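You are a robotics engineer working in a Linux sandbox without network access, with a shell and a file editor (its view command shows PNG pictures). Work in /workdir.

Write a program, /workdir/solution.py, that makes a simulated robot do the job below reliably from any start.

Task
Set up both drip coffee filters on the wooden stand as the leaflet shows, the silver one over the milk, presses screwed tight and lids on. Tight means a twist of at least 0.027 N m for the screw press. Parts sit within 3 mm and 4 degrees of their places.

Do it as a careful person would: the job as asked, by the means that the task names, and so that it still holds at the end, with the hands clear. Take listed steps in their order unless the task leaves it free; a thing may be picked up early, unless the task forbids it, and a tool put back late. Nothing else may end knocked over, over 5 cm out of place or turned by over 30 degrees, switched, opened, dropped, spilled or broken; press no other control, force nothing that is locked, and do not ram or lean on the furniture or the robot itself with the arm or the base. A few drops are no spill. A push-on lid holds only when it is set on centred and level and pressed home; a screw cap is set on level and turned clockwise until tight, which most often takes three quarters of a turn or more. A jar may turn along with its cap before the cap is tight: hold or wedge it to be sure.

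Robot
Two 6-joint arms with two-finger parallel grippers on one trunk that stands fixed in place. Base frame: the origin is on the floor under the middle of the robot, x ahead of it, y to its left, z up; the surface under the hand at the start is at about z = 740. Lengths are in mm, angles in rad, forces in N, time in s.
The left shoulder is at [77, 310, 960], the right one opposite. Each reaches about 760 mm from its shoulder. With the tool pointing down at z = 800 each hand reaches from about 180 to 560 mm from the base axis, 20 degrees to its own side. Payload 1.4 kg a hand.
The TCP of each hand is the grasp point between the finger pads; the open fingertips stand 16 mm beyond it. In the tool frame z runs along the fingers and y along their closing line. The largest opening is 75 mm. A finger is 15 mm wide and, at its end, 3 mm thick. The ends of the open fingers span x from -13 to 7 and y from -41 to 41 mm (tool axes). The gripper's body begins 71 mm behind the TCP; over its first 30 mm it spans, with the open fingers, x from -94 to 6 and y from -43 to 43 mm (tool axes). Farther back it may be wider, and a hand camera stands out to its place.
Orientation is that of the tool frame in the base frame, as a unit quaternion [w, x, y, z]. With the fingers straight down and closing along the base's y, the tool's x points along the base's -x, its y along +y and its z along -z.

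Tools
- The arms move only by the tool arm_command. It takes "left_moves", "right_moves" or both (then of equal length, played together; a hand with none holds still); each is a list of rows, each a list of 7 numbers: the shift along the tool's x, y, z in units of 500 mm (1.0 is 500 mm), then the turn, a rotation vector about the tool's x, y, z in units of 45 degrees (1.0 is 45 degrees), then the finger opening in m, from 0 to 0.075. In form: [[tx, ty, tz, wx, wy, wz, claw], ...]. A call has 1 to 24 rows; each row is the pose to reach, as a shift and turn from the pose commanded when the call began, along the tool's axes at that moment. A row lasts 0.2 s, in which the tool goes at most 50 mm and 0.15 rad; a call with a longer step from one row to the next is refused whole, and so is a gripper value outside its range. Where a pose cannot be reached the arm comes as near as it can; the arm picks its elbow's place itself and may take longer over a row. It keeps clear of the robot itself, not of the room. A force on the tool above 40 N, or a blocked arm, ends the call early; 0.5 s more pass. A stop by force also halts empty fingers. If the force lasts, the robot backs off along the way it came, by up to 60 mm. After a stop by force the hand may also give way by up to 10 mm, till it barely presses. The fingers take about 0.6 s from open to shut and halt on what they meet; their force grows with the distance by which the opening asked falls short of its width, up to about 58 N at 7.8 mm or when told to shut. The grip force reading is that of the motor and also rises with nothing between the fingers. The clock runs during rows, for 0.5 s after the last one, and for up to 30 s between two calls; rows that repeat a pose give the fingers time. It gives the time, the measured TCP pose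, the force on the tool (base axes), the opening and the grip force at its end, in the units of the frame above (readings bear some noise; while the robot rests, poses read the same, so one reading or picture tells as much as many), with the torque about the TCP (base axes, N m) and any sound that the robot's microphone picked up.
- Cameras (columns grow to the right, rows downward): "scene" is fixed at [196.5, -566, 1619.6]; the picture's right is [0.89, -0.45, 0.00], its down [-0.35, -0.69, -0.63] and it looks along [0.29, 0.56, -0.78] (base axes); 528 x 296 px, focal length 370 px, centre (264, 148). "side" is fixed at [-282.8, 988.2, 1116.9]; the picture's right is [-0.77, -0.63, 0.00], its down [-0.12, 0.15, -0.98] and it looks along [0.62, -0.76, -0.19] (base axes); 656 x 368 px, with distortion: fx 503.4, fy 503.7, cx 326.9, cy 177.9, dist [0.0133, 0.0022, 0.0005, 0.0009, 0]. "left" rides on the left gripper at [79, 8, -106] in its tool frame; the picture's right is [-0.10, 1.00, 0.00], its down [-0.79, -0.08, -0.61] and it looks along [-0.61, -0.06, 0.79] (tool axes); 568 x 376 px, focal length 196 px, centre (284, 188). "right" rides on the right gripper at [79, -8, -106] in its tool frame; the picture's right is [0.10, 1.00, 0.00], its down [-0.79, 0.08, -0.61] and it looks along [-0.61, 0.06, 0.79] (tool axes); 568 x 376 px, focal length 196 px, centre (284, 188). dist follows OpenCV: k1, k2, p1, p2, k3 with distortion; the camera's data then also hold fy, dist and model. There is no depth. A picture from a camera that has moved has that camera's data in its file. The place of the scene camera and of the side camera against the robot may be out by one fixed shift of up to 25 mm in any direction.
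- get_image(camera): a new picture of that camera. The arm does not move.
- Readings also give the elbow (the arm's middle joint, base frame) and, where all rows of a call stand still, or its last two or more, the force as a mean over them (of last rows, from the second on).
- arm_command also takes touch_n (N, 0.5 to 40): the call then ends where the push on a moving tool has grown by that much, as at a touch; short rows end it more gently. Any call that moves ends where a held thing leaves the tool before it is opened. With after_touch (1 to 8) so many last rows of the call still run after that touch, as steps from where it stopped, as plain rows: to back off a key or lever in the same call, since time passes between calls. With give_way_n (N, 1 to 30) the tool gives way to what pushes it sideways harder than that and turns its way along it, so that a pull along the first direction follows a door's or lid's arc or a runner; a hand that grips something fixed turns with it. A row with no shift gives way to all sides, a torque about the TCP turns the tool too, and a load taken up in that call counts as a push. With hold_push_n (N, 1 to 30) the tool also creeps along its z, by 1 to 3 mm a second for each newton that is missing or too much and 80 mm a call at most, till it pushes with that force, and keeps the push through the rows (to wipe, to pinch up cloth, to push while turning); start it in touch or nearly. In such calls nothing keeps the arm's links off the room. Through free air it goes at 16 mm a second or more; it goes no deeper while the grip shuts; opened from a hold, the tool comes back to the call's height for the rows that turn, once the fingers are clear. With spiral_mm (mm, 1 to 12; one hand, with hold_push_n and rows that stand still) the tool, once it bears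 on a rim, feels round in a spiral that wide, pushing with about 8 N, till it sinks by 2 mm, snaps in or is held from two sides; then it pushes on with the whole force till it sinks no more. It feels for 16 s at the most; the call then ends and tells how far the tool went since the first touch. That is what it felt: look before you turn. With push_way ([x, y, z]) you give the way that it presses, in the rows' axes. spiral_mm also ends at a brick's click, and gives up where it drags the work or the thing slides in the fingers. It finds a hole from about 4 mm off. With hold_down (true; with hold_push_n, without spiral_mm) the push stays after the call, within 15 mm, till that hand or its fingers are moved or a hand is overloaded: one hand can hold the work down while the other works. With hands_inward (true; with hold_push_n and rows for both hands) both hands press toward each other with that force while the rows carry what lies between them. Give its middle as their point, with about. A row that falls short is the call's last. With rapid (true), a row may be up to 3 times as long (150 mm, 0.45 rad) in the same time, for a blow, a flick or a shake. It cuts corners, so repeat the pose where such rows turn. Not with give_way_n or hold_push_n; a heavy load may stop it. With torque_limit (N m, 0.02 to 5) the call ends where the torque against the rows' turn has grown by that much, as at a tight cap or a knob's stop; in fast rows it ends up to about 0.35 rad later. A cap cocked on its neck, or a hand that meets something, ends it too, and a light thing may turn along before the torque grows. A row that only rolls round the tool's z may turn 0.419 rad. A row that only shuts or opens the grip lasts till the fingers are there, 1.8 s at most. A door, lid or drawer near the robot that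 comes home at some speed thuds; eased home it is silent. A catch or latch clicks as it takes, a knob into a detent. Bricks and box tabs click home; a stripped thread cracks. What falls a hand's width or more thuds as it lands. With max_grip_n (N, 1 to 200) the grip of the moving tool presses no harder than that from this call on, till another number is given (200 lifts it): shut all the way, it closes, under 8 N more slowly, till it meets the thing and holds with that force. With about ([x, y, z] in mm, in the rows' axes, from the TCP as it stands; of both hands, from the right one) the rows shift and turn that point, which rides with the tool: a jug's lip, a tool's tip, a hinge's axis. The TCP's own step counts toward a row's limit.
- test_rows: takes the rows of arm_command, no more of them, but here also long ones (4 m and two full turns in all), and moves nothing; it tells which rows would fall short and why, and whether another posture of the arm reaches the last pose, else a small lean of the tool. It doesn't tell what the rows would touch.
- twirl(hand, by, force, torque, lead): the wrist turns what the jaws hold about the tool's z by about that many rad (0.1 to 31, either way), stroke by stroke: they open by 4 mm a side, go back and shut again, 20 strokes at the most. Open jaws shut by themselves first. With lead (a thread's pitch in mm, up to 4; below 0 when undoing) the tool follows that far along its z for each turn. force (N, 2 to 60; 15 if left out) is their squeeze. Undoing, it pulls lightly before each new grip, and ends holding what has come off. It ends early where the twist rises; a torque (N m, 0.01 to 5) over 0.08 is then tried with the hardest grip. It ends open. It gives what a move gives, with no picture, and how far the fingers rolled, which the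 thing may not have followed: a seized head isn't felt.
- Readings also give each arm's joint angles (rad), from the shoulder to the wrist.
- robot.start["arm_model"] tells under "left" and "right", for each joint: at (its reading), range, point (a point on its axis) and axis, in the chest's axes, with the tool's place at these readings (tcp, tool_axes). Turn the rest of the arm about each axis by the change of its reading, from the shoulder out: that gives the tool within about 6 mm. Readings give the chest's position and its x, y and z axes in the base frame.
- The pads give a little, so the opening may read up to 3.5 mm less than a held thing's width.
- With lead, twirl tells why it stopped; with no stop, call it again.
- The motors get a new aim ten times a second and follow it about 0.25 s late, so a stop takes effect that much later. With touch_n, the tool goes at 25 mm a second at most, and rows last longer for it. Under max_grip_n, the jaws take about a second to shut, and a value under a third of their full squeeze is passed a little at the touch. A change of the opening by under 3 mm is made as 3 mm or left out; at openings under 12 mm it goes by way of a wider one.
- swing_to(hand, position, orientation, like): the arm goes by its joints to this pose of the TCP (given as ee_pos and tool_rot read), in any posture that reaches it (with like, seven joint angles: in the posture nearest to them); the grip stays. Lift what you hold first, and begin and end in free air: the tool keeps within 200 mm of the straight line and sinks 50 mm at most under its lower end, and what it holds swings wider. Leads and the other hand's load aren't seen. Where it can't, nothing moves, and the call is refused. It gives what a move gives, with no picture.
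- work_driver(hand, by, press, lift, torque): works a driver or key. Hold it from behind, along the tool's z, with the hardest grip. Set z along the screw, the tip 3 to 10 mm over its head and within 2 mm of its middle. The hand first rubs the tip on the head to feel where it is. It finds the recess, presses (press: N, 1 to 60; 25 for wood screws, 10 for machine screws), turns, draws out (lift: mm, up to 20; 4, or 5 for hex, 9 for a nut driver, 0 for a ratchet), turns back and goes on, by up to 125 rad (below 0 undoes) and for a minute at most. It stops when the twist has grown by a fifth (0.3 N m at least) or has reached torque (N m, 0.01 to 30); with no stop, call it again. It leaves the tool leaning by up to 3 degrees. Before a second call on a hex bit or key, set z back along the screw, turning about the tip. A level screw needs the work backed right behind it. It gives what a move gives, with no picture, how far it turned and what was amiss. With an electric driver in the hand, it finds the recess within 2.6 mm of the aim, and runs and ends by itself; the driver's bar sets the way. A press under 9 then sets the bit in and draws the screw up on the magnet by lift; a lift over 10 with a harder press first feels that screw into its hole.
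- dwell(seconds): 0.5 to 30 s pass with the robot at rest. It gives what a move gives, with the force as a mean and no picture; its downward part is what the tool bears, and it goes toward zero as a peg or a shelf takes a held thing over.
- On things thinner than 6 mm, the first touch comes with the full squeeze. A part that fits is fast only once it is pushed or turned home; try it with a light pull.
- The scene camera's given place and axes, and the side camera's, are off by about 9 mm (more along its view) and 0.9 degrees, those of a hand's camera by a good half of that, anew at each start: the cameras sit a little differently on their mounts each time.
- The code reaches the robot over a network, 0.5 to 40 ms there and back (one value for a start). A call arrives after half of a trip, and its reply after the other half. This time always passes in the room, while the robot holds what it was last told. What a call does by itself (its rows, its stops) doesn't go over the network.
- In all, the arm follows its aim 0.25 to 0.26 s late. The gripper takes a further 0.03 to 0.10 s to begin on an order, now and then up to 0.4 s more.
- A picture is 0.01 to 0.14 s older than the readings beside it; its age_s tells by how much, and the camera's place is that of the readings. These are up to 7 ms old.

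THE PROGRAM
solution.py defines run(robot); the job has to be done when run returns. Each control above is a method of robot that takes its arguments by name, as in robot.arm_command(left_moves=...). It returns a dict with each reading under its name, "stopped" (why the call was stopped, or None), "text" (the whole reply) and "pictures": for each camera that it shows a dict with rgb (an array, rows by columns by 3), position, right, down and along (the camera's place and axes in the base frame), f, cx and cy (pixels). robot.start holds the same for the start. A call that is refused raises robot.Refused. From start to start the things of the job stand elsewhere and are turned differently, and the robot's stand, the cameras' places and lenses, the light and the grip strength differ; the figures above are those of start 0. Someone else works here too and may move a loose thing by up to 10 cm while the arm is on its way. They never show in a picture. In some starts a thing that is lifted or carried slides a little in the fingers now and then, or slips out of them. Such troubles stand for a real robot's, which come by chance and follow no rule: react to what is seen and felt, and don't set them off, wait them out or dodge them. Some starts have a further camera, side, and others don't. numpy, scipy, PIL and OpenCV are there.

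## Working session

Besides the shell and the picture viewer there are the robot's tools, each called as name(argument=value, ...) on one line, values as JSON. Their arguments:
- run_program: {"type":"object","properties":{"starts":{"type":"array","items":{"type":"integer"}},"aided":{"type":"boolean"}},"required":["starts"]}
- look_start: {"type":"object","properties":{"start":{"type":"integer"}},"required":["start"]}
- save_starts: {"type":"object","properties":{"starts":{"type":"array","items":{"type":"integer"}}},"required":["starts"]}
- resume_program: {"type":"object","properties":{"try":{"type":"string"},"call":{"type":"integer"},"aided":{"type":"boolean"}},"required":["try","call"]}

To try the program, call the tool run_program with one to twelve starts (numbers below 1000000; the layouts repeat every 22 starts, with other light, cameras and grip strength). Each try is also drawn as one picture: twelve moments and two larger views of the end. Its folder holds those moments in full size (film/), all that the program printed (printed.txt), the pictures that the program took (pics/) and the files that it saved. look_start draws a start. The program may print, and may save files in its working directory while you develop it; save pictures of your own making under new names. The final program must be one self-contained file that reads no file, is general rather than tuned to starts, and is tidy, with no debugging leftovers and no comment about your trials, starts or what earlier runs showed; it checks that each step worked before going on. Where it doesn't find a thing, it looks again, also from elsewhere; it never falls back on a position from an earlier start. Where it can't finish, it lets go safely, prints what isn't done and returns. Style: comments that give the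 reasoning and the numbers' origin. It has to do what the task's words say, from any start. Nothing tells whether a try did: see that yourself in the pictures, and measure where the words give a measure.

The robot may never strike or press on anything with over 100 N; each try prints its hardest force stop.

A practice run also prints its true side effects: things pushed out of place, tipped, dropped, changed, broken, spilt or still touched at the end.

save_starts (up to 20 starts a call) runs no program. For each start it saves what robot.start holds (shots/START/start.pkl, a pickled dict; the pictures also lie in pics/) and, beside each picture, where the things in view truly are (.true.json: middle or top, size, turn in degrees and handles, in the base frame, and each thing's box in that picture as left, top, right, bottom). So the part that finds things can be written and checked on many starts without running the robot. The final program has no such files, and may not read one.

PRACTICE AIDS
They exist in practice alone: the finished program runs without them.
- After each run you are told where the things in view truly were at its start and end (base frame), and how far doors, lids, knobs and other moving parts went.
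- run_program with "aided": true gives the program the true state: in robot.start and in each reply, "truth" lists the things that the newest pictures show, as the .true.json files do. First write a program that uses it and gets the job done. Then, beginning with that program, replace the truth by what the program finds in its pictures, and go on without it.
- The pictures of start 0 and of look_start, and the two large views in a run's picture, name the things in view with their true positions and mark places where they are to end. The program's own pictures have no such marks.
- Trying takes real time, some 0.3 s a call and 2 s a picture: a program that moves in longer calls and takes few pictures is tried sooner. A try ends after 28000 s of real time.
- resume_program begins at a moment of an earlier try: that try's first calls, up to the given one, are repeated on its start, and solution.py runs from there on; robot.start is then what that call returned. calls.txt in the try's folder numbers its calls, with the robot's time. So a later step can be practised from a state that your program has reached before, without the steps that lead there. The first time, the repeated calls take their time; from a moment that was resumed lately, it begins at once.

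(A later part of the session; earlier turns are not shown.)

View /workdir/ends_042.png

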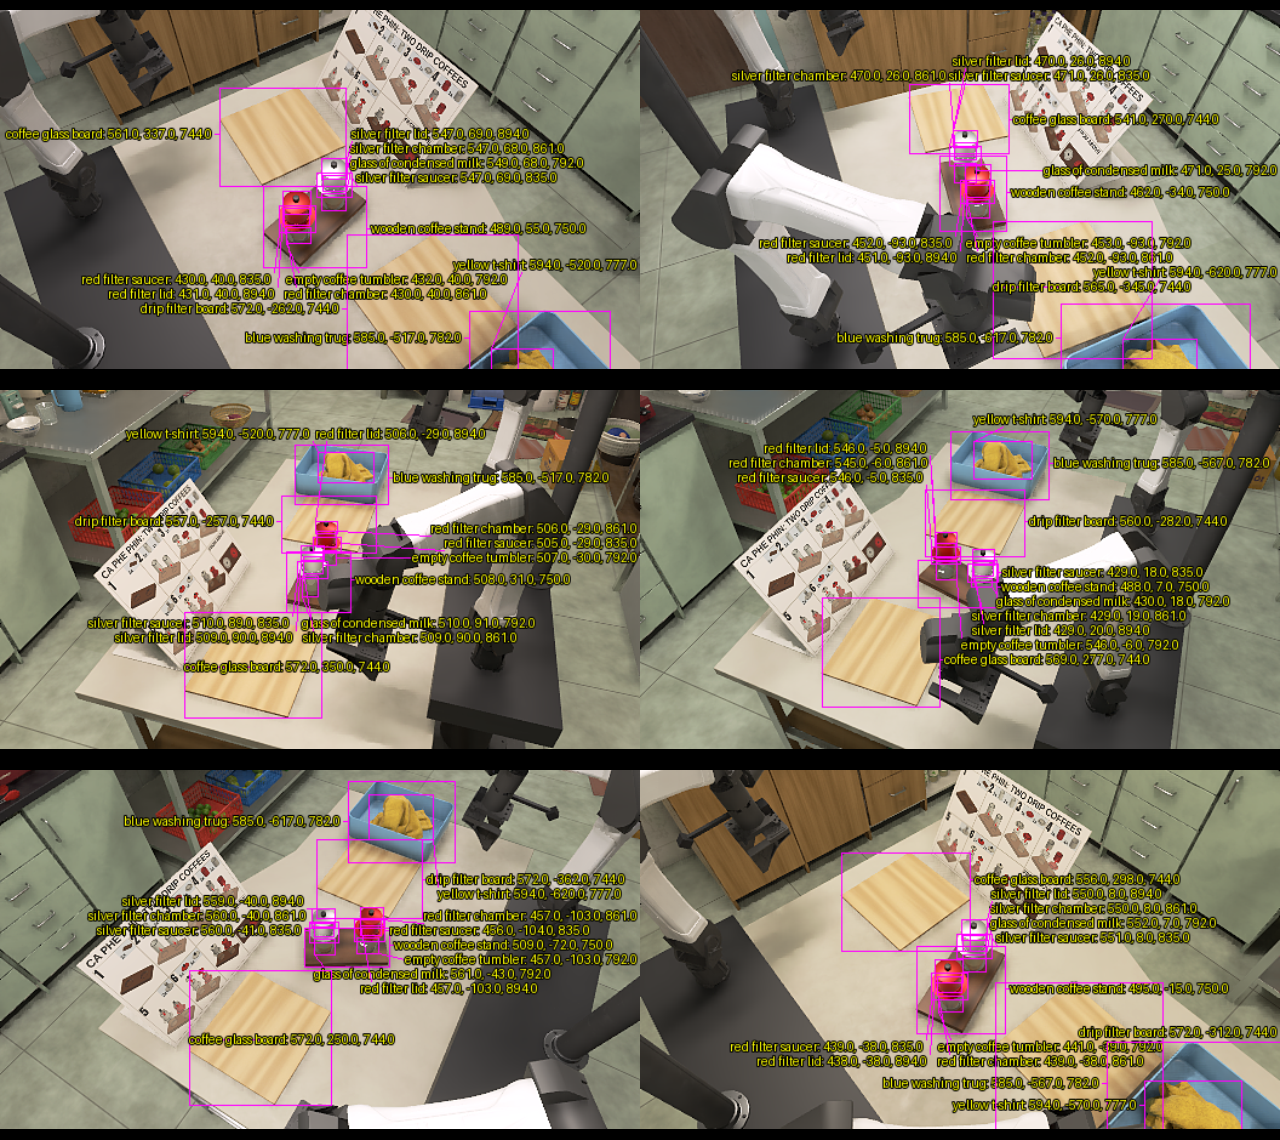

